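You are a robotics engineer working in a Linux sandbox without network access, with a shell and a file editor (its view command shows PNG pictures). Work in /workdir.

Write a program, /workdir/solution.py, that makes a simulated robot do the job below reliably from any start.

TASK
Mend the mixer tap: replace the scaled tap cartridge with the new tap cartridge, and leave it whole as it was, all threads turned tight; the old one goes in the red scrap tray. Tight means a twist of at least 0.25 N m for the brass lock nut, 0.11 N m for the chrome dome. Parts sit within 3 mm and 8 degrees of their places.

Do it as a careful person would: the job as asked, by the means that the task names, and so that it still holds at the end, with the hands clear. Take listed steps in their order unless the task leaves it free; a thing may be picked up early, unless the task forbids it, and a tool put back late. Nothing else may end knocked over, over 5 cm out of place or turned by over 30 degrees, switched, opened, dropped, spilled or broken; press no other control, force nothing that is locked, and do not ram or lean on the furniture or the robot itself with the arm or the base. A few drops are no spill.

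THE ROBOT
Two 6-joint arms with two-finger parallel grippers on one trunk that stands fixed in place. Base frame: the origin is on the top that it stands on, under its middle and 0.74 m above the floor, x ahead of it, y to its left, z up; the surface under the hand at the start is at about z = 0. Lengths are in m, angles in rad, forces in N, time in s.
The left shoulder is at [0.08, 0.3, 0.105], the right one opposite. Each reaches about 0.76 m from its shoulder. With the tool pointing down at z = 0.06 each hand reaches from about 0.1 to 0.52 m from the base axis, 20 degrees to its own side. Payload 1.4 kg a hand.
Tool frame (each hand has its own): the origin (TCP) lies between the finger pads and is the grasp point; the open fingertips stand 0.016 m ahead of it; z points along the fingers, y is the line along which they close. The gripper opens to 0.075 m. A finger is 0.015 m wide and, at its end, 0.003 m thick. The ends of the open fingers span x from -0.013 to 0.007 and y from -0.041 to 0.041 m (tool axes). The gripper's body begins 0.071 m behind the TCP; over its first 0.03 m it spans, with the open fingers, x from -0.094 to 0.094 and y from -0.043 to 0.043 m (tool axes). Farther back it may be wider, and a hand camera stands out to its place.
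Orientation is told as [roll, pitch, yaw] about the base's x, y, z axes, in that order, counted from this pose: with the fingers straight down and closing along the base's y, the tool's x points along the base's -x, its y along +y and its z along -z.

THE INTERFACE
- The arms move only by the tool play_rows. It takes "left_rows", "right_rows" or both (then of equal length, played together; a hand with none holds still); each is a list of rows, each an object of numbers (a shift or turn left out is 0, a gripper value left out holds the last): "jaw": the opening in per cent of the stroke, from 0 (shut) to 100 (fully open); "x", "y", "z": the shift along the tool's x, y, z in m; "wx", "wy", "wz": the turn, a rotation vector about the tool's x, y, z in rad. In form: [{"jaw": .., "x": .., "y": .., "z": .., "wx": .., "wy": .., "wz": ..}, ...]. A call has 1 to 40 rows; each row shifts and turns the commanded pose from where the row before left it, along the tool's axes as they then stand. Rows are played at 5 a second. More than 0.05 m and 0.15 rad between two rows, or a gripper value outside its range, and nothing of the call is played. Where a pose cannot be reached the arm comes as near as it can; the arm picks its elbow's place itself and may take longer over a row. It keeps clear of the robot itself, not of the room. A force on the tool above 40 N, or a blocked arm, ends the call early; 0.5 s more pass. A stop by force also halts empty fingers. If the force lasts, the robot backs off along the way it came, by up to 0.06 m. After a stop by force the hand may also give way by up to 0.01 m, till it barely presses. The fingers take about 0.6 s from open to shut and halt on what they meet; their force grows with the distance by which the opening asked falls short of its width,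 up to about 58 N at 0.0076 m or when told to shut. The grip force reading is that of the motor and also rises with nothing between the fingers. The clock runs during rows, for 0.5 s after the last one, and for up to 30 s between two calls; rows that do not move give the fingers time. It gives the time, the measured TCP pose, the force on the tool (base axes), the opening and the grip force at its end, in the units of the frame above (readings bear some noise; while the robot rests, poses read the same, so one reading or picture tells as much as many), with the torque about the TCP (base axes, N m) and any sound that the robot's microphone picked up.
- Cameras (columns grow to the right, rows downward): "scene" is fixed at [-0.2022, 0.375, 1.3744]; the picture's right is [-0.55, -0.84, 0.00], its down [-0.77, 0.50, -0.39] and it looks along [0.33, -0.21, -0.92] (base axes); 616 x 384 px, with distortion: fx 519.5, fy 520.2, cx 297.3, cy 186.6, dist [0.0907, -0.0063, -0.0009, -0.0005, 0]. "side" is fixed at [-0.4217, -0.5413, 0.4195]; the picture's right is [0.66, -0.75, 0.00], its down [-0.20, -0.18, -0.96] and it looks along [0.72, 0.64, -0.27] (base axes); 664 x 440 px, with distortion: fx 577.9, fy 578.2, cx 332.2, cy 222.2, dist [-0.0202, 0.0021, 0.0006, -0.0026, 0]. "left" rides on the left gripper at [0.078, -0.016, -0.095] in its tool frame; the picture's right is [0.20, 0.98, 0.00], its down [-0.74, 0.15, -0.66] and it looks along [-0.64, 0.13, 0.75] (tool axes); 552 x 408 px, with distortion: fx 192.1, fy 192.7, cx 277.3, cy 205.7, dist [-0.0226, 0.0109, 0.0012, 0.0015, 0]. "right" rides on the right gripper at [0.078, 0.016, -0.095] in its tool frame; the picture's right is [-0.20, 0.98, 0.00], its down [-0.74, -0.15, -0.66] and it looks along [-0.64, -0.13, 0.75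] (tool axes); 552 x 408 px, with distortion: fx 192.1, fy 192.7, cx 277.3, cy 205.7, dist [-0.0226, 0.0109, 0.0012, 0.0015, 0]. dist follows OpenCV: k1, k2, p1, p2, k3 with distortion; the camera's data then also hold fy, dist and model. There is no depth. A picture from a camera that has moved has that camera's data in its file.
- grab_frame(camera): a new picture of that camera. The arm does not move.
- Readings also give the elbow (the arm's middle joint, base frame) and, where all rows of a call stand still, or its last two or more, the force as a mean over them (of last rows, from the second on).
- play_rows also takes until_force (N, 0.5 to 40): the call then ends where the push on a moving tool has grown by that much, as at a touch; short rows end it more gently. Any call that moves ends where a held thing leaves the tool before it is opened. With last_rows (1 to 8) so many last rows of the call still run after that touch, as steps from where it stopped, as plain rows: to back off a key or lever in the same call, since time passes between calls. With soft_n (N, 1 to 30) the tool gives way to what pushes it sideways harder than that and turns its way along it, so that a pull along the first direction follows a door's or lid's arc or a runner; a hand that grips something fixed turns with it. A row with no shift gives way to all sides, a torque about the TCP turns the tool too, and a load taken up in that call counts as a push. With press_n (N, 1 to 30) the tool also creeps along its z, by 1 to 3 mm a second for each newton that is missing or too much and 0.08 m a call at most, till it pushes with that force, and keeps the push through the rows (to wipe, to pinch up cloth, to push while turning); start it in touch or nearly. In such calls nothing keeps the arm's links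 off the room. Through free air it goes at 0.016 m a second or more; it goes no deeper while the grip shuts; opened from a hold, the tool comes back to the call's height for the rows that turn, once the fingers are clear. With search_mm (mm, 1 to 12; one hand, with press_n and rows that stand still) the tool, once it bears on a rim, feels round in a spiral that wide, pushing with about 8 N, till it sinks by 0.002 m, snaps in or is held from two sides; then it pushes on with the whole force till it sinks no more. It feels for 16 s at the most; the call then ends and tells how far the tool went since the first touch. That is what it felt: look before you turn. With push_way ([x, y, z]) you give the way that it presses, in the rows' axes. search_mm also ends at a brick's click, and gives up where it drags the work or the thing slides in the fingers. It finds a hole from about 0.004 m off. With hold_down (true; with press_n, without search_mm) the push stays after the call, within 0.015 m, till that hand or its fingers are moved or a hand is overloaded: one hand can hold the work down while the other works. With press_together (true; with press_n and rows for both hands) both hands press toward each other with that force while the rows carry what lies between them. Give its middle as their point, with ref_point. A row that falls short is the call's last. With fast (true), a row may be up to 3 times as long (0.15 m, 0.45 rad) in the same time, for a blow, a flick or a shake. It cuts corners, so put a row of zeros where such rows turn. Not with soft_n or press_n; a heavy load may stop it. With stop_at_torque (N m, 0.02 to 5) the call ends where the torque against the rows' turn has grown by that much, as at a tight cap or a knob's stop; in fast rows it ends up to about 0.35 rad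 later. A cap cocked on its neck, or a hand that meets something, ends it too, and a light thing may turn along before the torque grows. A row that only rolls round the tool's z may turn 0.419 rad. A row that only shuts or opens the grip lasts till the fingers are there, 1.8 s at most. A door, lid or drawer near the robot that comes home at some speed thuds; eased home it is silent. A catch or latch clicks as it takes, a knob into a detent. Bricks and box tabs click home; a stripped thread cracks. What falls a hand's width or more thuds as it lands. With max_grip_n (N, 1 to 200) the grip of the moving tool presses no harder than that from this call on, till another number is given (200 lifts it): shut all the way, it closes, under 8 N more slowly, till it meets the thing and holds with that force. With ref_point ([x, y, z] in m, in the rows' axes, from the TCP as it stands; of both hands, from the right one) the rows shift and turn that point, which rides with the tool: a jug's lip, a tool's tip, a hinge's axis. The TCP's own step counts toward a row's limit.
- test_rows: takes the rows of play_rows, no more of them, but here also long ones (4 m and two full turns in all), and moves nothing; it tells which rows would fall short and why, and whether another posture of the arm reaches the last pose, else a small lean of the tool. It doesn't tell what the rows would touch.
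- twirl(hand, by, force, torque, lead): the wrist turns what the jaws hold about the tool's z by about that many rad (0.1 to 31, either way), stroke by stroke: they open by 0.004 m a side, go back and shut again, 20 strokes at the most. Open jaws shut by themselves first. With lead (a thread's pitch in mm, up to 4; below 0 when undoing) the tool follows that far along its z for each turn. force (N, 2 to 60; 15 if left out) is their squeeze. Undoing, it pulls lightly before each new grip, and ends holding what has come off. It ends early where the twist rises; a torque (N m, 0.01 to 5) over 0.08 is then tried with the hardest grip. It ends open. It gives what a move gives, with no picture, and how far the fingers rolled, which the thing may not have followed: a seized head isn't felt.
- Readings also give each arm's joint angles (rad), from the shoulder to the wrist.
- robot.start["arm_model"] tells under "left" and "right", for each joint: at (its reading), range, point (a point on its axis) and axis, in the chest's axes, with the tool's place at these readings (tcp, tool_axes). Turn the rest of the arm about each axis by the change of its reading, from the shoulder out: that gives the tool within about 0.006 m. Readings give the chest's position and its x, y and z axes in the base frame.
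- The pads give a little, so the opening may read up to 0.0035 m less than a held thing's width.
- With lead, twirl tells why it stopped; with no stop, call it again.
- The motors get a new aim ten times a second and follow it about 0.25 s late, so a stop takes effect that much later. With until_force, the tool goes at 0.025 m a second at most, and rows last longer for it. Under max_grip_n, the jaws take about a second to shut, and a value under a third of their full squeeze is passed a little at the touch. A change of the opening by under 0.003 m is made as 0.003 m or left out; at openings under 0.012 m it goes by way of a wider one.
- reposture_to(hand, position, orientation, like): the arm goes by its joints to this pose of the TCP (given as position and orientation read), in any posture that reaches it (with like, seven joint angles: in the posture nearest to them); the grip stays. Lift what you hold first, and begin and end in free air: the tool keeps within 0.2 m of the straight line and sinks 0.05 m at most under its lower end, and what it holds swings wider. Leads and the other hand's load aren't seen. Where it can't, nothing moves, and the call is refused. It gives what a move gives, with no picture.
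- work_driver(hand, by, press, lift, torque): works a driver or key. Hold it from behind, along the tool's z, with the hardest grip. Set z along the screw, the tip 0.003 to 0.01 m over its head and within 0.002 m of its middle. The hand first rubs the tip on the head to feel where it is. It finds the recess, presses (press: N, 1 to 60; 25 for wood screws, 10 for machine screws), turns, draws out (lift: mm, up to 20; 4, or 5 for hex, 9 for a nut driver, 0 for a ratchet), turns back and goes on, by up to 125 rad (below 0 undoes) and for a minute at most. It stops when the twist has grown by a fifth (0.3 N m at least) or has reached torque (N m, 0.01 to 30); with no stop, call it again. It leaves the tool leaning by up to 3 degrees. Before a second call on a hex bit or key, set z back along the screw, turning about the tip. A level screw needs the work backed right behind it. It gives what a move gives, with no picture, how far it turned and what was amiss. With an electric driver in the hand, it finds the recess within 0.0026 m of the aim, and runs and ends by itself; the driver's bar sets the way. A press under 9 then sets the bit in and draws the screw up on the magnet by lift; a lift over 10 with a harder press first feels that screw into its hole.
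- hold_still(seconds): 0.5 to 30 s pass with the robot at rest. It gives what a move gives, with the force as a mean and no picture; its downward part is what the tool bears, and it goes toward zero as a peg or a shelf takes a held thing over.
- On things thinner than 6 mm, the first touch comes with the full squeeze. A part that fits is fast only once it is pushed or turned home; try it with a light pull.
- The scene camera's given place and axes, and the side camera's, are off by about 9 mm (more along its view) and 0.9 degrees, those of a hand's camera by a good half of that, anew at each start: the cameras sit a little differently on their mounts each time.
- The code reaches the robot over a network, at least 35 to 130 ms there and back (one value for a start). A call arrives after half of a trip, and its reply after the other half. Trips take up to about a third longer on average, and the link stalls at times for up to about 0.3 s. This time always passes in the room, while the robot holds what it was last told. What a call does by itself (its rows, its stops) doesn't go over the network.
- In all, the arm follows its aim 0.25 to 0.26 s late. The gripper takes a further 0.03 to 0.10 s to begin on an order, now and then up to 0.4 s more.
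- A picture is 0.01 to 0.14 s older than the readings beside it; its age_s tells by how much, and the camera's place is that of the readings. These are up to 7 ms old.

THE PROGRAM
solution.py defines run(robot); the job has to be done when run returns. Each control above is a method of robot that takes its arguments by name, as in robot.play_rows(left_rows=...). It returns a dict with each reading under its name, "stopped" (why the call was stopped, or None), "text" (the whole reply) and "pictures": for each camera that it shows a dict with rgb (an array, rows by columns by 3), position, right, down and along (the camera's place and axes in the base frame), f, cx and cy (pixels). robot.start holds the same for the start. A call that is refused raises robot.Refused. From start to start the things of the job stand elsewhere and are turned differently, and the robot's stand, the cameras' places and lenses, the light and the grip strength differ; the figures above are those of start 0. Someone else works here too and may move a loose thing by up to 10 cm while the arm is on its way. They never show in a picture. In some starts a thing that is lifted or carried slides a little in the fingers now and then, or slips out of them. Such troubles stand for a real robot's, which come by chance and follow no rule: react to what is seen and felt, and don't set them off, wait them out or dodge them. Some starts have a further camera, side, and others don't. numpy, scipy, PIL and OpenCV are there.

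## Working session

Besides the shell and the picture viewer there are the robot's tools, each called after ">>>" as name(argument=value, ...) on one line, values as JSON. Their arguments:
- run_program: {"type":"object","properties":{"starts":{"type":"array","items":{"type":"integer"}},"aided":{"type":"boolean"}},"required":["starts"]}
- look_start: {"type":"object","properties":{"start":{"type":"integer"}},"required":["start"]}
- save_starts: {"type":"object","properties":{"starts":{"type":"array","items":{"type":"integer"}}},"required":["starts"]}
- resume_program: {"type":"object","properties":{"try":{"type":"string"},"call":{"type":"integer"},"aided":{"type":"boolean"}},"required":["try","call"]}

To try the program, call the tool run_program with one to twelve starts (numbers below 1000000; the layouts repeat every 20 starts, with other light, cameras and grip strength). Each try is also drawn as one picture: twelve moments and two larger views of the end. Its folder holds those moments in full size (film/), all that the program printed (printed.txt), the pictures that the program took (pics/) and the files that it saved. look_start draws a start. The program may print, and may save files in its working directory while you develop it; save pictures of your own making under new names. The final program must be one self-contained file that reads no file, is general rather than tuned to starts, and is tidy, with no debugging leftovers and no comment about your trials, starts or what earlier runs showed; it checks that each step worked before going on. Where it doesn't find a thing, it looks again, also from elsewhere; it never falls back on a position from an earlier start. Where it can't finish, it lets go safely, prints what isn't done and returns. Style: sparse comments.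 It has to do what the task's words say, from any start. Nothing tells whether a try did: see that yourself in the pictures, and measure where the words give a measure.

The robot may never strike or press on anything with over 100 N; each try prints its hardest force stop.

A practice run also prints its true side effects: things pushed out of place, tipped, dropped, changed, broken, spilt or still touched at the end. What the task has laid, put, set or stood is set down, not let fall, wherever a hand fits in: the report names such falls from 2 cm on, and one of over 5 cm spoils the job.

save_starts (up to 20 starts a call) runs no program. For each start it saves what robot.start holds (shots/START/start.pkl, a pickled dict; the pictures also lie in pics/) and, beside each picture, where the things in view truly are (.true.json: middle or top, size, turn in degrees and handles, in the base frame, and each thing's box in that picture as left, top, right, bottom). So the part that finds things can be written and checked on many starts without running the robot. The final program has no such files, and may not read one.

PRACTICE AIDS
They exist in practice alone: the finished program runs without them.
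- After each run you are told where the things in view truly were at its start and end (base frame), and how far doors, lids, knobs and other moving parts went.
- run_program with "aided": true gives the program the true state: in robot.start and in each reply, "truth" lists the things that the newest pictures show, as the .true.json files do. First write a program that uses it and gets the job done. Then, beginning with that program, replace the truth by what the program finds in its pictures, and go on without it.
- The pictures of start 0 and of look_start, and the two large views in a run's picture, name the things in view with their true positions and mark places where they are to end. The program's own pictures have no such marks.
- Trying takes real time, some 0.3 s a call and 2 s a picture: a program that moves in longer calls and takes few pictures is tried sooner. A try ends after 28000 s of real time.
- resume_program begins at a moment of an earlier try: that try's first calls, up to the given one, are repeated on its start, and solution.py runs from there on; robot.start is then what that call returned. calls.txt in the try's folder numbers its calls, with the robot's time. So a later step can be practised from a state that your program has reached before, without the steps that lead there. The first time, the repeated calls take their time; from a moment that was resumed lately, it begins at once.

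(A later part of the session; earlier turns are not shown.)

```bash
cd /workdir && cat dev/hands.py
```

```text
from bench import *


class Handling(Bench):
    """Taking parts up, wherever and however they lie, and setting them down."""

    def foot(self, T=None):
        """The height of the held part's lowest point, with the hand at T or where it is."""
        return put(self.arm.tool() if T is None else T, self.load())[:, 2].min()

    def lowered(self, T, z):
        return raised(T, z - self.foot(T))

    def sink(self, T, lowest):
        """Lowers the hand straight down from T till the held part bears on something; gives its foot's height."""
        for _ in range(12):
            before = self.foot()
            self.move(self.lowered(T, max(before - 0.009, lowest)), step=0.004, touching=True)
            if before - self.foot() < 0.002:
                break
        return self.foot()

    def take(self, part, grasp, force):
        """Shuts the fingers on the part; False, with the fingers open again, if they didn't get it."""
        self.arm.grip(force)
        if abs(self.arm.width + 0.001 - grasp.width) > 0.003:
            self.arm.open(grasp.opening)
            return False
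        meant = part.reach(grasp)
        off = inv(self.arm.tool()) @ meant
        off = twist(np.r_[off[:3, 3] * [1, 0, 1], turn_of(off[:3, :3]) * [0, 1, not grasp.flat]])
        hold = off @ inv(meant) @ part.pose
        if abs(hold[1, 2]) < 0.7:
            hold = pose(turn(np.cross(Y, hold[:3, 2]) * hold[1, 2])) @ hold
        hold[1, 3] = -hold[1, 2] * grasp.height
        self.held, part.grasp, part.hold, part.pose = part, grasp, hold, None
        return True

    def let_go(self, place=None):
        part, self.held, tool = self.held, None, self.arm.tool()
        part.pose = tool @ part.hold if place is None else place
        self.arm.open(self.arm.width + (0.008 if abs(tool[2, 1]) > 0.5 else 0.02))
        return part

    def withdraw(self, part):
        back = self.arm.tool() @ pose(p=-Z * 0.025)
        self.move(back, raised(back, max(0, self.top([part]) + 0.028 - back[2, 3])))

    def comes_off(self):
        """Tries the held part with a pull."""
        before, aim = self.foot(), self.arm.aim
        self.move(self.lowered(aim, before + 0.014), step=0.007, touching=True)
        self.held.fast = self.foot() < before + 0.008
        if self.held.fast:
            self.move(aim, touching=True)
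        return not self.held.fast

    def lift_off(self):
        place = self.arm.tool() @ self.held.hold
        self.move(self.lowered(pose(p=-place[:3, 3]) @ self.arm.tool(), max(self.top() + 0.01, self.foot())), step=0.008)

    def spots(self):
        """Free places on the table: near the tap, but with room all round, first."""
        P = put(inv(self.to_scene), FLOOR[::4, ::4].reshape(-1, 3))
        room, inland = (cv2.distanceTransform(np.uint8(mask), cv2.DIST_L2, 5)[::4, ::4].ravel() * CELL
                        for mask in (self.survey.table, self.survey.top))

        def nearer(distance, p):
            return np.maximum(0, distance - np.linalg.norm((P - p)[:, :2], axis=1))
        crowded = sum(nearer(0.11, thing.pose[:3, 3]) for thing in self.parts + [self.tray] if thing.pose is not None and thing not in self.at_tap())
        out = np.abs(np.linalg.norm((P - self.arm.foot())[:, :2], axis=1) - 0.28)
        cost = (np.linalg.norm(P, axis=1) + 3 * crowded + 2 * nearer(0.19, self.arm.base()[:3, 3])
                + 2 * np.maximum(0, [0.12 - inland, 0.05 - room, out - 0.08]).sum(0))
        usable = np.flatnonzero((room > 0.035) & (inland > 0.06) & (out < 0.16))
        return P[usable[np.argsort(cost[usable])]]

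    def leans(self):
        """Turns of the hand, best first, from which the held part comes to stand, or else to lie; each with the turn
        that would set it down flat."""
        part = self.held
        axis, tilt = unit(np.cross(Z, part.hold[:3, 2])), np.pi - tilt_of(part.hold)
        topples = np.arctan2(part.shape.radius, 1.25 * part.shape.middle[2])
        for rest, spare in ((0, topples - 0.22), (np.pi / 2, 0.28), (np.pi, 0.28)):
            for short in np.arange(0, min(spare, abs(tilt - rest) + 0.01), 0.09):
                if (lean := abs(tilt - rest) - short) < (0.97 if abs(axis[0]) > 0.7 else 0.85):
                    yield turn(axis * np.sign(tilt - rest) * lean), turn(axis * (tilt - rest))

    def parkings(self, wanted):
        """Hand poses that set the held part down where it can be taken up again, each with the part's pose after."""
        part, spots = self.held, self.spots()
        how = dict(close=[self.table], width=part.grasp.opening)

        def serves(T):
            angles, grasps = zip(*part.grasps(T))
            useful = sum(wanted, []) if tilt_of(T) < 0.5 else [g for a, g in zip(angles, grasps) if a < angles[0] + 0.25][::-1]
            return not useful or any(self.plan.column(part.reach(g, T), 0, 0.04, **how) > 0.004 for g in useful)
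        for some in (spots[:24:2], spots[24:240:6]):
            for lean, flat in self.leans():
                for p in some:
                    options = []
                    for yaw in ALL_ROUND[::2]:
                        held, after = (part.shape.laid(turn(Z * yaw) @ DOWN @ R @ part.hold[:3, :3], p) for R in (lean, flat))
                        T = held @ inv(part.hold)
                        if self.on_table(put(after, part.shape.skin)).all() and self.plan.clearance(raised(T, 0.01), load=self.load(), **how) > 0.011:
                            options.append((T, after))
                    yield from islice((pair for pair in self.plan.roomy(options, lambda pair: pair[0], high=0.04, load=self.load(), **how) if serves(pair[1])), 1)

    def set_down(self, T, floor):
        """Lowers the held part from above T onto the floor and lets go."""
        self.check_hold()
        z = self.sink(T, floor - 0.02)
        self.move(self.lowered(T, z - 0.001), touching=True)
        self.withdraw(self.let_go())

    def park(self, wanted=()):
        part = self.held
        for T, after in islice(self.parkings(wanted), 8):
            if self.travel(T, 0.018):
                self.set_down(T, 0)
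                if tilt_of(part.pose) > 0.25:
                    self.lose(part, part.middle())
                else:
                    part.pose = level(*part.pose[:2, 3], heading(part.pose))
                return
        raise Stuck(f"there is no free place for the {part.name}")

    def approach(self, part, wanted, failed):
        """Brings the open fingers above the part, in the most useful grasp that has room, and gives that."""
        grasps = [grasp for _, grasp in part.grasps(part.pose)]
        if not wanted:
            grasps.sort(key=lambda grasp: abs(grasp.lean))
        size = len(grasps) // 17
        close = [part, self.table] + [self.board] * (self.floor_at(part.middle()) > 0.005) + self.at_tap() * (part in self.at_tap())
        for group in [*wanted * int(tilt_of(part.pose) < 0.5), *(grasps[i:i + size] for i in range(0, len(grasps), size))]:
            group = [g for g in group if all(np.linalg.norm((part.reach(g) - T) * [1, 1, 1, 20]) > 0.3 for T in failed)]
            if not group:
                continue
            top = self.top(self.at_tap() if part in self.at_tap() else [part])
            hover = max(0.03, top + 0.03 - part.reach(group[0])[2, 3])
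            group = self.plan.roomy(group, part.reach, high=hover, close=close, width=group[0].opening)
            for grasp in sorted(group, key=lambda g: not self.plan.in_sight(part.reach(g), part.middle(), close))[:3]:
                self.arm.open(grasp.opening)
                if self.travel(part.reach(grasp), hover):
                    return grasp, hover
        raise Stuck(f"the hand has no room at the {part.name}")

    def pick(self, part, grasp, hover):
        """Goes down on the part by sight, takes it and lifts it; False if that fails."""
        on_tap = part in self.at_tap()
        for rise, within in ((hover, 0.003), (0, 0.001)):
            for n in range(4):
                if (n or rise) and not self.sight(part, self.look(), 0.008, 0.02 if grasp.flat else 0.08):
                    self.withdraw(part)
                    return False
                goal = raised(part.reach(grasp), rise)
                if apart(self.arm.tool(), goal) < within:
                    break
                self.settle(goal, 0.9 * within)
        if apart(self.arm.tool(), goal) > 0.003 or not self.take(part, grasp, 45):
            self.withdraw(part)
            return False
        if not on_tap:
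            self.move(raised(self.arm.tool(), 0.02))
        elif self.comes_off():
            self.lift_off()
        else:
            self.withdraw(self.let_go(level(0, 0, z=np.clip(self.foot(), part.seat, part.rest))))
            raise Setback(f"the {part.name} is fast on the tap")
        return True

    def fetch(self, part, wanted=()):
        """Takes the part up, if wanted upright and in one of those grasps; sets it down and regrips as that needs."""
        failed = []
        for _ in range(12):
            self.locate(part)
            keyed = part is not self.new or tilt_of(part.pose) < 0.3 and part not in self.at_tap() and self.find_rib(part)
            grasp, hover = self.approach(part, wanted, failed)
            if not self.pick(part, grasp, hover):
                failed.append(part.reach(grasp))
                self.lose(part, part.middle())
            elif self.check_hold() and keyed and any(grasp in group for group in wanted) or not wanted:
                return
            else:
                self.park(wanted)
        raise Stuck(f"the {part.name} can't be picked up")
```

```bash
cd /workdir && cat dev/job.py
```

```text
from hands import *
from contextlib import suppress

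LEAD = 0.0015 / (2 * np.pi)
PECKS = [(0, 0, 0), (0, 0, 0), (1, 0, 0), (-1, 0, 0), (0, 0, 1), (0, 0, -1), (0, 1, 0), (0, -1, 0), (2, 0, 0), (-2, 0, 0)]


class Job(Handling):
    def centre(self, goal, within):
        """Comes to rest at the goal, going by the board in the hand's pictures."""
        for _ in range(4):
            self.look()
            if apart(self.arm.tool(), goal) < within:
                break
            self.settle(goal, 0.8 * within)

    def fitting_grasps(self, part):
        """Those of the part's groups of grasps with which the hand has room to work it on the tap."""
        how = dict(low=-0.03, high=0.025, close=self.at_tap() + [self.board], width=part.fitting[0][0].opening)
        for play, least in ((0.1, 0.008), (0.05, 0.003), (0, 0.001)):
            groups = part.fitting
            for yaw in sorted({-play, play, 0}, key=abs, reverse=True):
                groups = [self.plan.roomy(group, lambda grasp: grasp.at(level(0, 0, yaw, part.seat)), least, **how) for group in groups]
            if any(groups):
                return groups
        raise Stuck(f"the hand has no room at the {part.name}")

    def sweep(self, part):
        """The widest range of yaw through which the hand can turn the part."""
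        grasp, foot = part.fitting[0][0], self.arm.foot()
        yaws = np.arctan2(-foot[1], -foot[0]) + grid(2.4, 0.06)
        free = [self.plan.column(grasp.at(level(0, 0, yaw, part.seat)), -0.006, 0.02, close=self.at_tap()) > 0.004 for yaw in yaws]
        runs = blobs(np.array([free]))
        if not runs or runs[0].sum() < 10:
            raise Stuck(f"the hand has no room to turn the {part.name}")
        return yaws[runs[0][0]][[1, -2]]

    def grip_on_tap(self, part, grasp, force):
        for _ in range(3):
            self.centre(part.reach(grasp), 0.001)
            if self.take(part, grasp, force):
                return
        self.withdraw(part)
        part.fast = False
        self.lose(part, part.middle())
        raise Setback(f"the fingers don't get the {part.name}")

    def come_down(self, part, grasps, force):
        """Takes hold of a part that sits on the tap, in the first of the grasps that there is a way to."""
        for grasp in grasps:
            self.arm.open(grasp.opening)
            if self.travel(part.reach(grasp), self.top() + 0.028 - part.reach(grasp)[2, 3]):
                self.centre(self.arm.aim, 0.0025)
                self.move(part.reach(grasp), step=0.01)
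                return self.grip_on_tap(part, grasp, force)
        raise Stuck(f"the arm finds no way to the {part.name}")

    def on_axis(self, yaw, z, x=0.0, y=0.0):
        """The hand's pose, at that yaw, that holds the part upright at height z over the tap."""
        return level(x, y, yaw - yaw_of(inv(self.held.hold)), z) @ inv(self.held.hold)

    def wind(self, start, end, z):
        self.move(*(self.on_axis(yaw, z) for yaw in np.linspace(start, end, 2 + int(abs(end - start) / 0.131))[1:]), touching=True)

    def regrip(self, start, end, z, force):
        """Lets go, turns the hand back from start to end and takes the part anew."""
        part = self.let_go(level(0, 0, z=z))
        grasps = part.fitting[0][0].turned(*np.degrees(np.linspace(start, end, 2 + int(abs(end - start) / 0.131))))
        self.move(*map(part.reach, grasps[1:]))
        self.grip_on_tap(part, grasps[-1], force)

    def unscrew(self, part):
        low, high = self.sweep(part)
        self.come_down(part, part.fitting[0][0].turned(*np.degrees(np.linspace(low, high, 6)[:-1])), 58)
        part.thread = 0.0
        while part.thread < 45:
            stroke = high - part.grasp.yaw
            z = min(part.seat + (part.thread + stroke) * LEAD, part.rest)
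            self.wind(part.grasp.yaw, high, z + 0.002)
            if part.thread > np.pi and self.comes_off():
                return self.lift_off()
            part.thread += stroke
            self.regrip(high, low, z, 45)
        raise Stuck(f"the {part.name} doesn't come off")

    def pull_out(self, part):
        self.come_down(part, sum(self.fitting_grasps(part), []), 45)
        goal = self.arm.aim
        for _ in range(3):
            for pull in np.arange(0.012, 0.055, 0.007):
                self.move(raised(goal, pull), step=0.006, touching=True)
                if self.foot() > part.rest + 0.006:
                    part.fast = False
                    return self.lift_off()
            self.move(goal, touching=True)
            self.grip_on_tap(self.let_go(level(0, 0, z=part.seat)), part.grasp, 58)
        raise Stuck(f"the {part.name} doesn't come off")

    def scrap(self):
        """Sets the held part down in the tray."""
        part, near = self.held, np.zeros(3)
        for _ in range(5):
            if self.tray.pose is None:
                trays = (self.sight_tray(view) for view, _ in self.lookouts(near))
                self.tray.pose = next((T for T in trays if T is not None), None)
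                if self.tray.pose is None:
                    raise Stuck("the tray is nowhere to be seen")
            near, goal = self.tray.pose[:3, 3], self.over_tray()
            self.tray.pose = self.sight_tray(self.look())
            if self.tray.pose is not None and np.linalg.norm(self.tray.pose[:3, 3] - near) < 0.015:
                return self.set_down(pose(p=self.tray.pose[:3, 3] - near) @ goal, 0.004)
        raise Stuck(f"the {part.name} can't be brought over the tray")

    def over_tray(self):
        part, middle = self.held, self.tray.pose[:3, 3] + Z * 0.004
        for lean in (0, 0.1, -0.1, 0.2, -0.2, 0.3, 0.4, 0.5, 0.6, 0.7, 0.8):
            leaning = turn(self.arm.lean_axis(self.tray.pose) * lean)
            goals = [part.shape.laid(leaning @ turn(Z * yaw) @ DOWN @ part.hold[:3, :3], middle) @ inv(part.hold) for yaw in ALL_ROUND]
            for goal in self.plan.roomy(goals, high=0.04, close=[self.table], load=self.load(), width=part.grasp.opening)[:2]:
                if self.travel(goal, 0.04):
                    return goal
        raise Stuck("the tray is out of reach")

    def take_off(self, part):
        if part.fast:
            (self.unscrew if part in (self.dome, self.nut) else self.pull_out)(part)
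        elif part is self.old or part in self.at_tap():
            self.fetch(part)
        if self.held is self.old:
            self.scrap()
        elif self.held:
            self.park()

    def offer(self, yaws):
        """Carries the held part over the tap, at one of the hand's yaws, and feels for the place where it sinks in."""
        part = self.held
        yaw = next((yaw for yaw in yaws if self.travel(self.on_axis(yaw, self.top()), 0.014)), None)
        if yaw is None:
            raise Setback(f"the arm finds no way to the tap with the {part.name}")
        for n, peck in enumerate(PECKS):
            if n % 3 < 2 and not self.check_hold():
                break
            x, y, _ = self.arm.tool()[:3, :2] @ peck[:2] * 0.0014
            above = self.on_axis(yaw + 0.06 * peck[2] * bool(part.shape.bars), part.entry + 0.004, x, y)
            if not n:
                self.settle(self.lowered(above, self.foot()), 0.0015)
            self.move(above, step=0.006)
            self.centre(above, 0.0006)
            if self.sink(above, part.rest - 0.008) < part.rest + min(0.006, (part.entry - part.rest) / 2):
                return above
            self.move(above, step=0.006, touching=True)
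        self.lift_off()
        raise Setback(f"the {part.name} doesn't go on")

    def seated(self, part):
        """Whether the hand's camera shows the part down in its seat."""
        view, rises = self.look(), np.arange(-0.002, 0.03, 0.001)
        score = agreement(part.shape, view, grain(view, 0.5), level(0, 0, z=part.seat), rises[:, None] * Z)
        self.score = score.max(), rises[score.argmax()]  #DEV
        part.pose = level(0, 0, z=part.seat + max(0, rises[score.argmax()] - 0.002))
        return score.max() > 0.3 and rises[score.argmax()] < 0.0045

    def leave(self, part):
        """Lets go of a part that has been fitted, and checks it by sight."""
        self.withdraw(self.let_go(level(0, 0, z=part.seat)))
        part.fast = self.seated(part) or any(self.seated(part) for _ in self.walk_round(Z * 0.1, self.at_tap(), 2))
        if not part.fast:
            self.lose(part, part.middle())
            raise Setback(f"the {part.name} isn't in its seat")

    def press_in(self, part):
        self.arm.snapped = False
        if part.fast:
            self.come_down(part, sum(self.fitting_grasps(part), []), 58)
            goal = self.arm.aim
        else:
            self.fetch(part, self.fitting_grasps(part))
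            goal = self.offer([yaw_of(inv(part.hold))])
        for push in (0.018, 0.026, 0.034, 0.042):
            before = self.foot()
            self.move(self.lowered(goal, before - push), step=0.006, touching=True)
            force = self.arm.force[2]
            self.move(self.lowered(goal, self.foot()), step=0.01, touching=True)
            if self.arm.snapped or force > 29 or part is self.new and before - 0.0007 < self.foot() < part.seat + 0.004:
                break
        self.leave(part)

    def screw_on(self, part, force, twist_wanted):
        """Turns the part on with a grip that slips before the thread would suffer, then tightens it in small steps."""
        if part.fast:
            low, high = self.sweep(part)
            self.come_down(part, part.fitting[0][0].turned(*np.degrees(np.linspace(high, low, 6)[:-1])), force)
        else:
            self.fetch(part, part.fitting)
            low, high = self.sweep(part)
            self.offer(np.linspace(high, low, 6)[:-1])
            self.arm.grip(force)
            part.turned = 0.0
        yaw, running, rise, creep = high + wrap(yaw_of(self.arm.aim) - high + 2) - 2, [0.06], 0.0, 0
        while rise < twist_wanted:
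            z = max(part.rest - part.turned * LEAD, part.seat)
            if part.turned > 50:
                raise Stuck(f"the {part.name} doesn't get tight")
            if yaw < low + 0.02:
                if not part.fast and part.turned > 5 and self.comes_off():
                    self.lift_off()
                    raise Setback(f"the {part.name} hasn't caught its thread")
                self.regrip(yaw, high, z, 58 if rise > 0.25 else force)
                yaw = high
            creep = 3 if rise > 0.1 else max(0, creep - 1)
            step = min(0.04 if creep else 0.26 if part.turned > part.thread - 0.5 else 0.52, yaw - low)
            self.wind(yaw, yaw - step, z - 0.003)
            yaw, part.turned, before = yaw - step, part.turned + step, rise
            rise = self.arm.moment[2] - np.median(running)
            if rise < 0.1:
                running.append(self.arm.moment[2])
            if before <= 0.25 < rise < twist_wanted:
                self.arm.grip(58)
        self.wind(yaw, yaw + 0.04, part.seat)
        self.leave(part)
        if part.turned < 0.6 * part.thread:
            self.unscrew(part)
            raise Setback(f"the {part.name} binds before its thread ends")

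    def clear(self):
        self.arm.open()
        if not self.travel(self.home):
            self.face(Z * 0.11, self.at_tap())

    def recover(self):
        """Frees the hand and finds what has gone astray."""
        if self.held:
            self.park()
        for part in self.parts:
            if part.lost_near is not None:
                self.hunt(part)

    def attempt(self, step):
        for _ in range(8):
            try:
                if step != Job.find_tap:
                    self.recover()
                return step(self)
            except Setback as setback:
                trouble = setback
                self.note(setback)  #DEV
        raise Stuck(trouble)

    def give_up(self):
        """Leaves what the hand holds where it can't fall, and draws the hand away."""
        for _ in range(2):
            with suppress(Stuck, Setback, self.robot.Refused):
                if self.held and self.held.fast:
                    self.withdraw(self.let_go())
                elif self.held:
                    with suppress(Stuck):
                        self.park()
                    if self.held:
                        self.set_down(self.arm.tool(), 0)
                return self.clear()


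STEPS = [("find the tap", Job.find_tap),
         ("pull the lever off", lambda job: job.take_off(job.lever)),
         ("unscrew the dome", lambda job: job.take_off(job.dome)),
         ("unscrew the lock nut", lambda job: job.take_off(job.nut)),
         ("put the scaled cartridge in the tray", lambda job: job.take_off(job.old)),
         ("put the new cartridge in", lambda job: job.press_in(job.new)),
         ("tighten the lock nut", lambda job: job.screw_on(job.nut, 32, 0.48)),
         ("tighten the dome", lambda job: job.screw_on(job.dome, 22, 0.25)),
         ("press the lever on", lambda job: job.press_in(job.lever)),
         ("move the hand clear", Job.clear)]


def run(robot):
    job, done = None, 0
    try:
        job = Job(robot)
        for _, step in STEPS:
            job.done = done  #DEV
            job.attempt(step)
            done += 1
    except (Stuck, robot.Refused) as trouble:
        print(f"Stopped because {trouble}. Not done: {'; '.join(name for name, _ in STEPS[done:])}.")
        if job:
            job.give_up()
```

```bash
cd /workdir && cat dev/arm.py dev/room.py
```

```text
from kin import *
import re

STROKE = 0.075
JOINT_MARGIN = 0.025
FRICTION = np.radians([0.2, 0.45, 0.5, 0.4, 0.5, 0.27])
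PLAY = np.radians([0.25, 0.3, 0.4, 0.4, 0.25, 0.25])


def upright(p, yaw):
    return pose(turn(Z * yaw) @ DOWN, p)


def yaw_of(T):
    return np.arctan2(-T[0, 1], T[1, 1])


def raised(T, dz):
    return pose(T[:3, :3], T[:3, 3] + Z * dz)


def apart(A, B):
    """The distance between two poses, with height counting less."""
    return np.linalg.norm((A - B)[:3, 3] * [1, 1, 0.4])


def path(start, goals, step, angle=0.135):
    poses = []
    for a, b in zip((start, *goals), goals):
        shift, w = (b - a)[:3, 3], turn_of(b[:3, :3] @ a[:3, :3].T)
        n = int(max(1, np.ceil(np.linalg.norm(shift) / step), np.ceil(np.linalg.norm(w) / angle)))
        poses += [pose(turn(w * t) @ a[:3, :3], a[:3, 3] + shift * t) for t in np.arange(1, n + 1) / n]
    return poses


def rows_through(start, poses):
    steps = [inv(a) @ b for a, b in zip((start, *poses), poses)]
    return [dict(zip(("x", "y", "z", "wx", "wy", "wz"), map(float, np.r_[T[:3, 3], turn_of(T[:3, :3])]))) for T in steps]


def read_pose(reply, side):
    return pose(Rotation.from_euler("xyz", reply[side + "_orientation"]).as_matrix() @ DOWN, reply[side + "_position"])


class Arm:
    """One arm, addressed in the tap's frame. Every look at the board refines what its readings are off by:
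    the state holds joint offsets, joint play, the tap's place in the base frame and a turn of the camera."""

    def __init__(self, robot, reply, side, chain, tap):
        self.robot, self.side, self.chain, self.snapped = robot, side, chain, False
        self.take(reply)
        self.command = self.read.copy()
        self.state = np.r_[np.zeros(12), tap[:2, 3], np.arctan2(tap[1, 0], tap[0, 0]), np.zeros(3)]
        self.cov = np.diag(np.r_[np.radians([0.5, 0.7, 1, 2, 2, 3]), PLAY, 0.015, 0.015, 0.04, [0.004] * 3] ** 2)
        self.looked_at = self.angles
        view = View(robot.start["pictures"][side])
        self.mount = fit_mount(view, inv(read_pose(robot.start, side)) @ view.pose, self.width)
        self.aim, self.slack = self.tool(), np.zeros(6)
        self.lag = np.stack([np.zeros(6), FRICTION], 1)
        self.lag_cov = np.tile(np.diag([0.005, 0.002]) ** 2, (6, 1, 1))

    def take(self, reply):
        self.reply, self.read = reply, read_pose(reply, self.side)
        self.angles = self.chain.angles(self.read)
        self.width = reply[self.side + "_grip_width"]
        self.force, self.moment = (np.array(reply[f"{self.side}_{name}"]) for name in ("force", "moment"))
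        self.snapped |= "snap" in reply["text"]

    def base(self, state=None):
        x = self.state if state is None else state
        return inv(pose(turn(Z * x[14]), (x[12], x[13], 0)))

    def tool(self, state=None):
        x = self.state if state is None else state
        return self.base(x) @ self.chain.tool(self.angles + x[:6] + x[6:12])

    def camera(self, state=None):
        x = self.state if state is None else state
        return self.tool(x) @ pose(turn(x[15:18])) @ self.mount

    def angles_for(self, goal):
        return self.chain.angles(inv(self.base()) @ goal) - self.state[:6] - self.state[6:12]

    def tool_at(self, q):
        return self.base() @ self.chain.tool(q + self.state[:6] + self.state[6:12])

    def margins(self, T):
        return self.chain.margins(self.angles_for(T) + self.lag[:, 0])

    def foot(self):
        return put(self.base(), self.chain.foot)

    def lean_axis(self, T):
        return unit((T[:3, 3] - self.foot())[[1, 0, 2]] * [1, -1, 0])

    def eased(self, T, most=0.7):
        """The pose, with the fingers leaning outward or inward as far as the arm's stretch needs, if that helps."""
        for lean in sorted(np.arange(-0.2, most, 0.02).round(2), key=abs):
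            leaning = pose(turn(self.lean_axis(T) * lean) @ T[:3, :3], T[:3, 3])
            if self.margins(leaning)[1:4].min() > JOINT_MARGIN:
                return leaning
        return T

    def look(self, solids, load=(), span=0.0):
        """A hand picture that carries the camera's true pose, and a mask of what the hand hides."""
        view = View(self.robot.grab_frame(camera=self.side)["pictures"][self.side])
        view.hidden = shade(view, hand_solids(self.width), self.mount)
        hidden = np.maximum(view.hidden, shade(view, load, self.mount, 4))
        kept = np.ones(18)
        kept[6:12] = 0.8 * np.exp(-np.linalg.norm(self.angles - self.looked_at))
        centre, cov = self.state * kept, self.cov * np.outer(kept, kept)
        cov[6:12, 6:12] += np.diag(PLAY ** 2 * (1 - kept[6:12] ** 2))
        first, reaches = centre, (6, 3, 2)
        if span:
            coarse = inv(board_shift(view, self.camera(centre), hidden, solids, span))

            def misfit(x):
                T = coarse @ self.camera(x) @ pose(p=Z * 0.2)
                return np.r_[(T[:3, 3] - Z * 0.2) / 0.002, turn_of(T[:3, :3]) / 0.04]
            first, reaches = solve(misfit, centre, np.linalg.cholesky(cov), centre, soft=30)[0], (9, 5, 3, 2)
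        state, posterior, agree, expected = fit_board(view, self.camera, first, centre, cov, hidden, solids, reaches)
        view.board = agree if agree >= max(30, 0.55 * expected) else 0
        self.state, self.cov = (state, posterior) if view.board else (centre, cov)
        self.looked_at, view.pose = self.angles, self.camera()
        return view

    def allowed(self, poses):
        """How many of the poses (40 at most) the robot agrees to pass through, one after the other."""
        commands = [self.chain.tool(self.angles_for(T) + self.lag[:, 0]) for T in poses]
        text = self.robot.test_rows(**{self.side + "_rows": rows_through(self.command, commands)})["text"]
        short = re.search(r"\(row (\d+)", text)
        return int(short[1]) - 1 if short else len(poses)

    def play(self, rows, **options):
        """Plays the rows; False where they ended early or fell short."""
        for i in range(0, len(rows), 40):
            self.take(self.robot.play_rows(**{self.side + "_rows": rows[i:i + 40]}, **options))
            if self.reply["stopped"] or "out of reach" in self.reply["text"]:
                self.regain()
                return False
        return True

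    def regain(self):
        """After a call that ended early the commanded pose is unknown: name one outright."""
        T = self.chain.tool(self.angles + self.lag[:, 0])
        angles = Rotation.from_matrix(T[:3, :3] @ DOWN).as_euler("xyz")
        try:
            self.take(self.robot.reposture_to(hand=self.side, position=T[:3, 3].tolist(), orientation=angles.tolist(),
                                              like=list(self.reply[self.side + "_joint angles"])))
        except self.robot.Refused:
            T = self.read
        self.command, self.aim, self.slack = T, self.tool(), np.zeros(6)

    def move(self, *goals, step=0.015, touching=False):
        """Straight moves through the goals. Each joint is led by what its friction and sag take from it."""
        start = self.aim if touching else self.tool()
        joints = np.array([self.angles_for(T) for T in (start, *path(start, goals, step))])
        if np.isnan(joints).any():
            return False
        commands = []
        for last, q in zip(joints, joints[1:]):
            self.slack = np.clip(self.slack + (q - last) / 0.0015, -1, 1)
            q = q + self.lag[:, 0] + self.lag[:, 1] * self.slack
            commands.append(self.chain.tool(np.clip(q, self.chain.low + 0.005, self.chain.high - 0.005)))
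        rows = rows_through(self.command, path(self.command, commands, 0.045, 0.148))
        self.command, self.aim, before = commands[-1], goals[-1], self.angles
        done = self.play(rows)
        if done and not touching:
            self.learn(np.linalg.norm(self.angles - before))
        return done

    def learn(self, travel):
        h = np.stack([np.ones(6), self.slack], 1)
        P = self.lag_cov + np.diag([0.0012 ** 2 + (0.004 * travel) ** 2, 0.0003 ** 2])
        Ph = np.einsum("jab,jb->ja", P, h)
        gain = Ph / (np.sum(h * Ph, 1) + 0.0015 ** 2)[:, None]
        surprise = self.chain.angles(self.command) - self.angles - np.sum(h * self.lag, 1)
        self.lag = np.clip(self.lag + gain * np.clip(surprise, -0.02, 0.02)[:, None], [-0.04, 0.001], [0.04, 0.02])
        self.lag_cov = P - gain[:, :, None] * Ph[:, None]

    def settle(self, goal, within=0.0005, tries=5):
        for _ in range(tries):
            off = inv(goal) @ self.tool()
            if apart(goal, self.tool()) < within and np.linalg.norm(turn_of(off[:3, :3])) < 20 * within or not self.move(goal):
                break

    def open(self, width=STROKE):
        if abs(min(width, STROKE) - self.width) > 0.003:
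            self.play([{"jaw": float(min(100, 100 * width / STROKE))}], max_grip_n=200)

    def grip(self, force):
        self.play([{"jaw": 0}, {}], max_grip_n=force)
from parts import *
from itertools import islice, takewhile

POST = [drum(0.049, 0, 0.055), drum(0.03, 0, 0.1),
        np.vstack([ring(0.028, 0.07, 16) - X * 0.003, ring(0.028, 0.57, 16) - X * 0.179])]


def ball(centre, radius):
    return centre + radius * unit(block(*[(-1, 0, 1)] * 3))


def arm_solids(chain, tool):
    """An arm with its hand and its foot plate, in the base frame."""
    joints = np.vstack([chain.foot * [1, 1, 0], chain.joints(chain.angles(tool)), put(tool, [-0.045, 0, -0.1])])
    return ([np.vstack([ball(a, 0.045), ball(b, 0.045)]) for a, b in zip(joints, joints[1:])] + [foot_plate(chain)]
            + [put(tool, P) for P in hand_solids(STROKE) + [block((0, 0.096), (-0.025, 0.025), (-0.13, -0.08))]])


def foot_plate(chain):
    return block((-0.045, 0.045), (-0.105, 0.105), (0, 0.012)) + chain.foot * [1, 1, 0] * [0.75, 1, 1]


@lru_cache(None)
def hand_skin(millimetres, side):
    camera = block((0.065, 0.097), (0.002, 0.03), (-0.115, -0.08)) * [1, 1 if side == "right" else -1, 1]
    return skin(hand_solids(millimetres / 1000)[:2] + [
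        block((-0.096, 0.007), (-0.065, 0.065), (-0.1, -0.061)), camera, block((0, 0.07), (-0.01, 0.01), (-0.135, -0.11)),
        drum(0.035, -0.2, -0.1) - X * 0.045])


class Thing:
    """Something in the room, with its pose in the tap's frame (None while that is unknown or it is in the hand)."""

    def __init__(self, name, solids, place=None):
        self.name, self.solids, self.pose = name, solids, place
        self.bodies = [Solid(P) for P in solids]
        self.low, self.high = np.vstack(solids).min(0) - 0.07, np.vstack(solids).max(0) + 0.07

    def gap(self, P):
        P = put(inv(self.pose), P)
        P = P[np.all((P > self.low) & (P < self.high), 1)]
        return min(body.gap(P).min(initial=1) for body in self.bodies)

    def placed(self):
        return [] if self.pose is None else [put(self.pose, P) for P in self.solids]


class Planner:
    """Finds poses and ways that keep the hand, its load and the arm clear of the things and of the robot."""

    def __init__(self, arm, idle_solids, things):
        self.arm, self.things, self.dice = arm, things, np.random.default_rng(0)
        self.robot = [Thing("post", POST, np.eye(4)), Thing("idle arm", idle_solids, np.eye(4))]
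        self.foot = Thing("foot", [drum(0.061, 0, 0.14) + arm.chain.foot * [1, 1, 0], foot_plate(arm.chain)], np.eye(4))

    def clearance(self, T, width=STROKE, load=np.zeros((0, 3)), close=()):
        """The least gap to anything. The fingers' ends and the load are allowed close to the things in close."""
        arm, q = self.arm, self.arm.angles_for(T)
        if arm.margins(T).min() < JOINT_MARGIN:
            return -1.0
        hand = hand_skin(5 * round(min(width, STROKE) * 200), arm.side)
        rear, hand = put(T, hand[hand[:, 2] < -0.04]), np.vstack([hand, load])
        joints = arm.chain.joints(q)
        links = np.vstack([np.linspace(a, b, 9) for a, b in zip(joints, joints[1:])])
        read = put(arm.chain.tool(q), hand)
        gaps = [0.03, self.foot.gap(read)] + [min(thing.gap(read), thing.gap(links) - 0.045) for thing in self.robot]
        hand, links = put(T, hand), put(arm.base(), links)
        return min(gaps + [min(thing.gap(rear) - 0.002 if thing in close else thing.gap(hand), thing.gap(links) - 0.045)
                           for thing in self.things if thing.pose is not None])

    def column(self, T, low=0.0, high=0.0, **how):
        """The least clearance on a vertical line through T, from low to high above it."""
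        gaps = [self.clearance(T, **how)]
        for dz in {low, high / 2, high} - {0}:
            if min(gaps) > 0:
                gaps.append(self.clearance(self.arm.eased(raised(T, dz), 0.2), **how))
        return min(gaps)

    def roomy(self, options, pose_of=lambda T: T, least=0.003, **how):
        """The options that have room, those with most room and least way to them first."""
        merits = []
        for option in options:
            T = pose_of(option)
            if (gap := self.column(T, **how)) > least:
                way = np.abs(self.arm.angles_for(T) - self.arm.angles).sum()
                merits.append((min(gap, 0.015) + 0.03 * min(self.arm.margins(T).min(), 0.25) - 0.001 * way, option))
        return [option for _, option in ranked(merits)]

    def in_sight(self, T, p, but=()):
        """Whether nothing stands between the point and the camera of a hand at T."""
        ends = np.array([p, put(T, self.arm.mount[:3, 3])])
        things = [(thing, thing.pose) for thing in self.things if thing.pose is not None and thing not in but]
        for thing, place in things + [(thing, self.arm.base()) for thing in self.robot + [self.foot]]:
            near, eye = put(inv(place), ends)
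            if any(body.hides(near[None], eye)[0] for body in thing.bodies):
                return False
        return True

    def between(self, a, b):
        count = int(np.abs((b - a) / (0.05, 0.05, 0.05, 0.1, 0.1, 0.12)).max())
        return np.linspace(a, b, count + 2)[1:]

    def detour(self, a, b, free):
        """Joint angles that lead from a to b, found by growing a tree from each end; None if they don't meet."""
        def grow(tree, q):
            trail = min(tree, key=lambda trail: np.abs((trail[-1] - q) * (3, 3, 3, 2, 2, 1)).sum())
            for step in self.between(trail[-1], q):
                if not free(self.arm.tool_at(step)):
                    return trail, False
                trail = trail + [step]
                tree.append(trail)
            return trail, True

        trees = [[[a]], [[b]]]
        for n in range(250):
            q = a + (b - a) * self.dice.uniform(0, 1, 6) + self.dice.normal(0, (0.35, 0.25, 0.3, 0.25, 0.2, 0.7))
            trail = grow(trees[n % 2], q)[0]
            other, met = grow(trees[1 - n % 2], trail[-1])
            if met:
                stops, way = (trail + other[::-1])[::1 - 2 * (n % 2)], [a]
                while stops:
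                    last = next((i for i in range(len(stops) - 1, 0, -3)
                                 if all(free(self.arm.tool_at(q)) for q in self.between(way[-1], stops[i]))), 0)
                    way, stops = way + list(self.between(way[-1], stops[last])), stops[last + 1:]
                return way[1:]

    def ways(self, goal, height, **how):
        """Free ways to the goal: up, across and down, then detours."""
        arm, start = self.arm, self.arm.eased(self.arm.tool())
        ends = [(T[:3, 3], max(self.clearance(T, **how), -0.01) - 0.003) for T in (start, goal)]

        def free(T):
            return self.clearance(T, **how) > min(spare, *(gap + 0.25 * np.linalg.norm(T[:3, 3] - p) for p, gap in ends))

        def climb(T):
            return [T, *takewhile(free, map(arm.eased, path(T, [raised(T, max(0, height + extra - T[2, 3]))], 0.02)))]

        for spare, extra, direct in ([(0.012, 0.02 * n, True) for n in range(6)] + [(0.012, 0.02, False), (0.012, 0.06, False)]
                                     + [(0.005, 0.03 * n, True) for n in range(4)] + [(0.005, 0.02, False), (0.005, 0.06, False)]):
            up, down = climb(start), climb(goal)[::-1]
            a, b = arm.angles_for(up[-1]), arm.angles_for(down[0])
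            across = self.between(a, b) if direct else self.detour(a, b, free)
            if across is not None and all(free(arm.tool_at(q)) for q in across[1:]):
                yield up[1:] + [arm.tool_at(q) for q in across] + down[1:]

    def route(self, goal, height, onward=(), **how):
        """A free way that the robot agrees to, and to the poses onward from its end; None if there is none."""
        for way in islice(self.ways(goal, height, **how), 8):
            samples = way[::-1][::1 + len(way) // 36][::-1]
            allowed = self.arm.allowed([*samples, *onward])
            if allowed == len(samples) + len(onward):
                return way
            if allowed >= len(samples) - 1:
                return None
```

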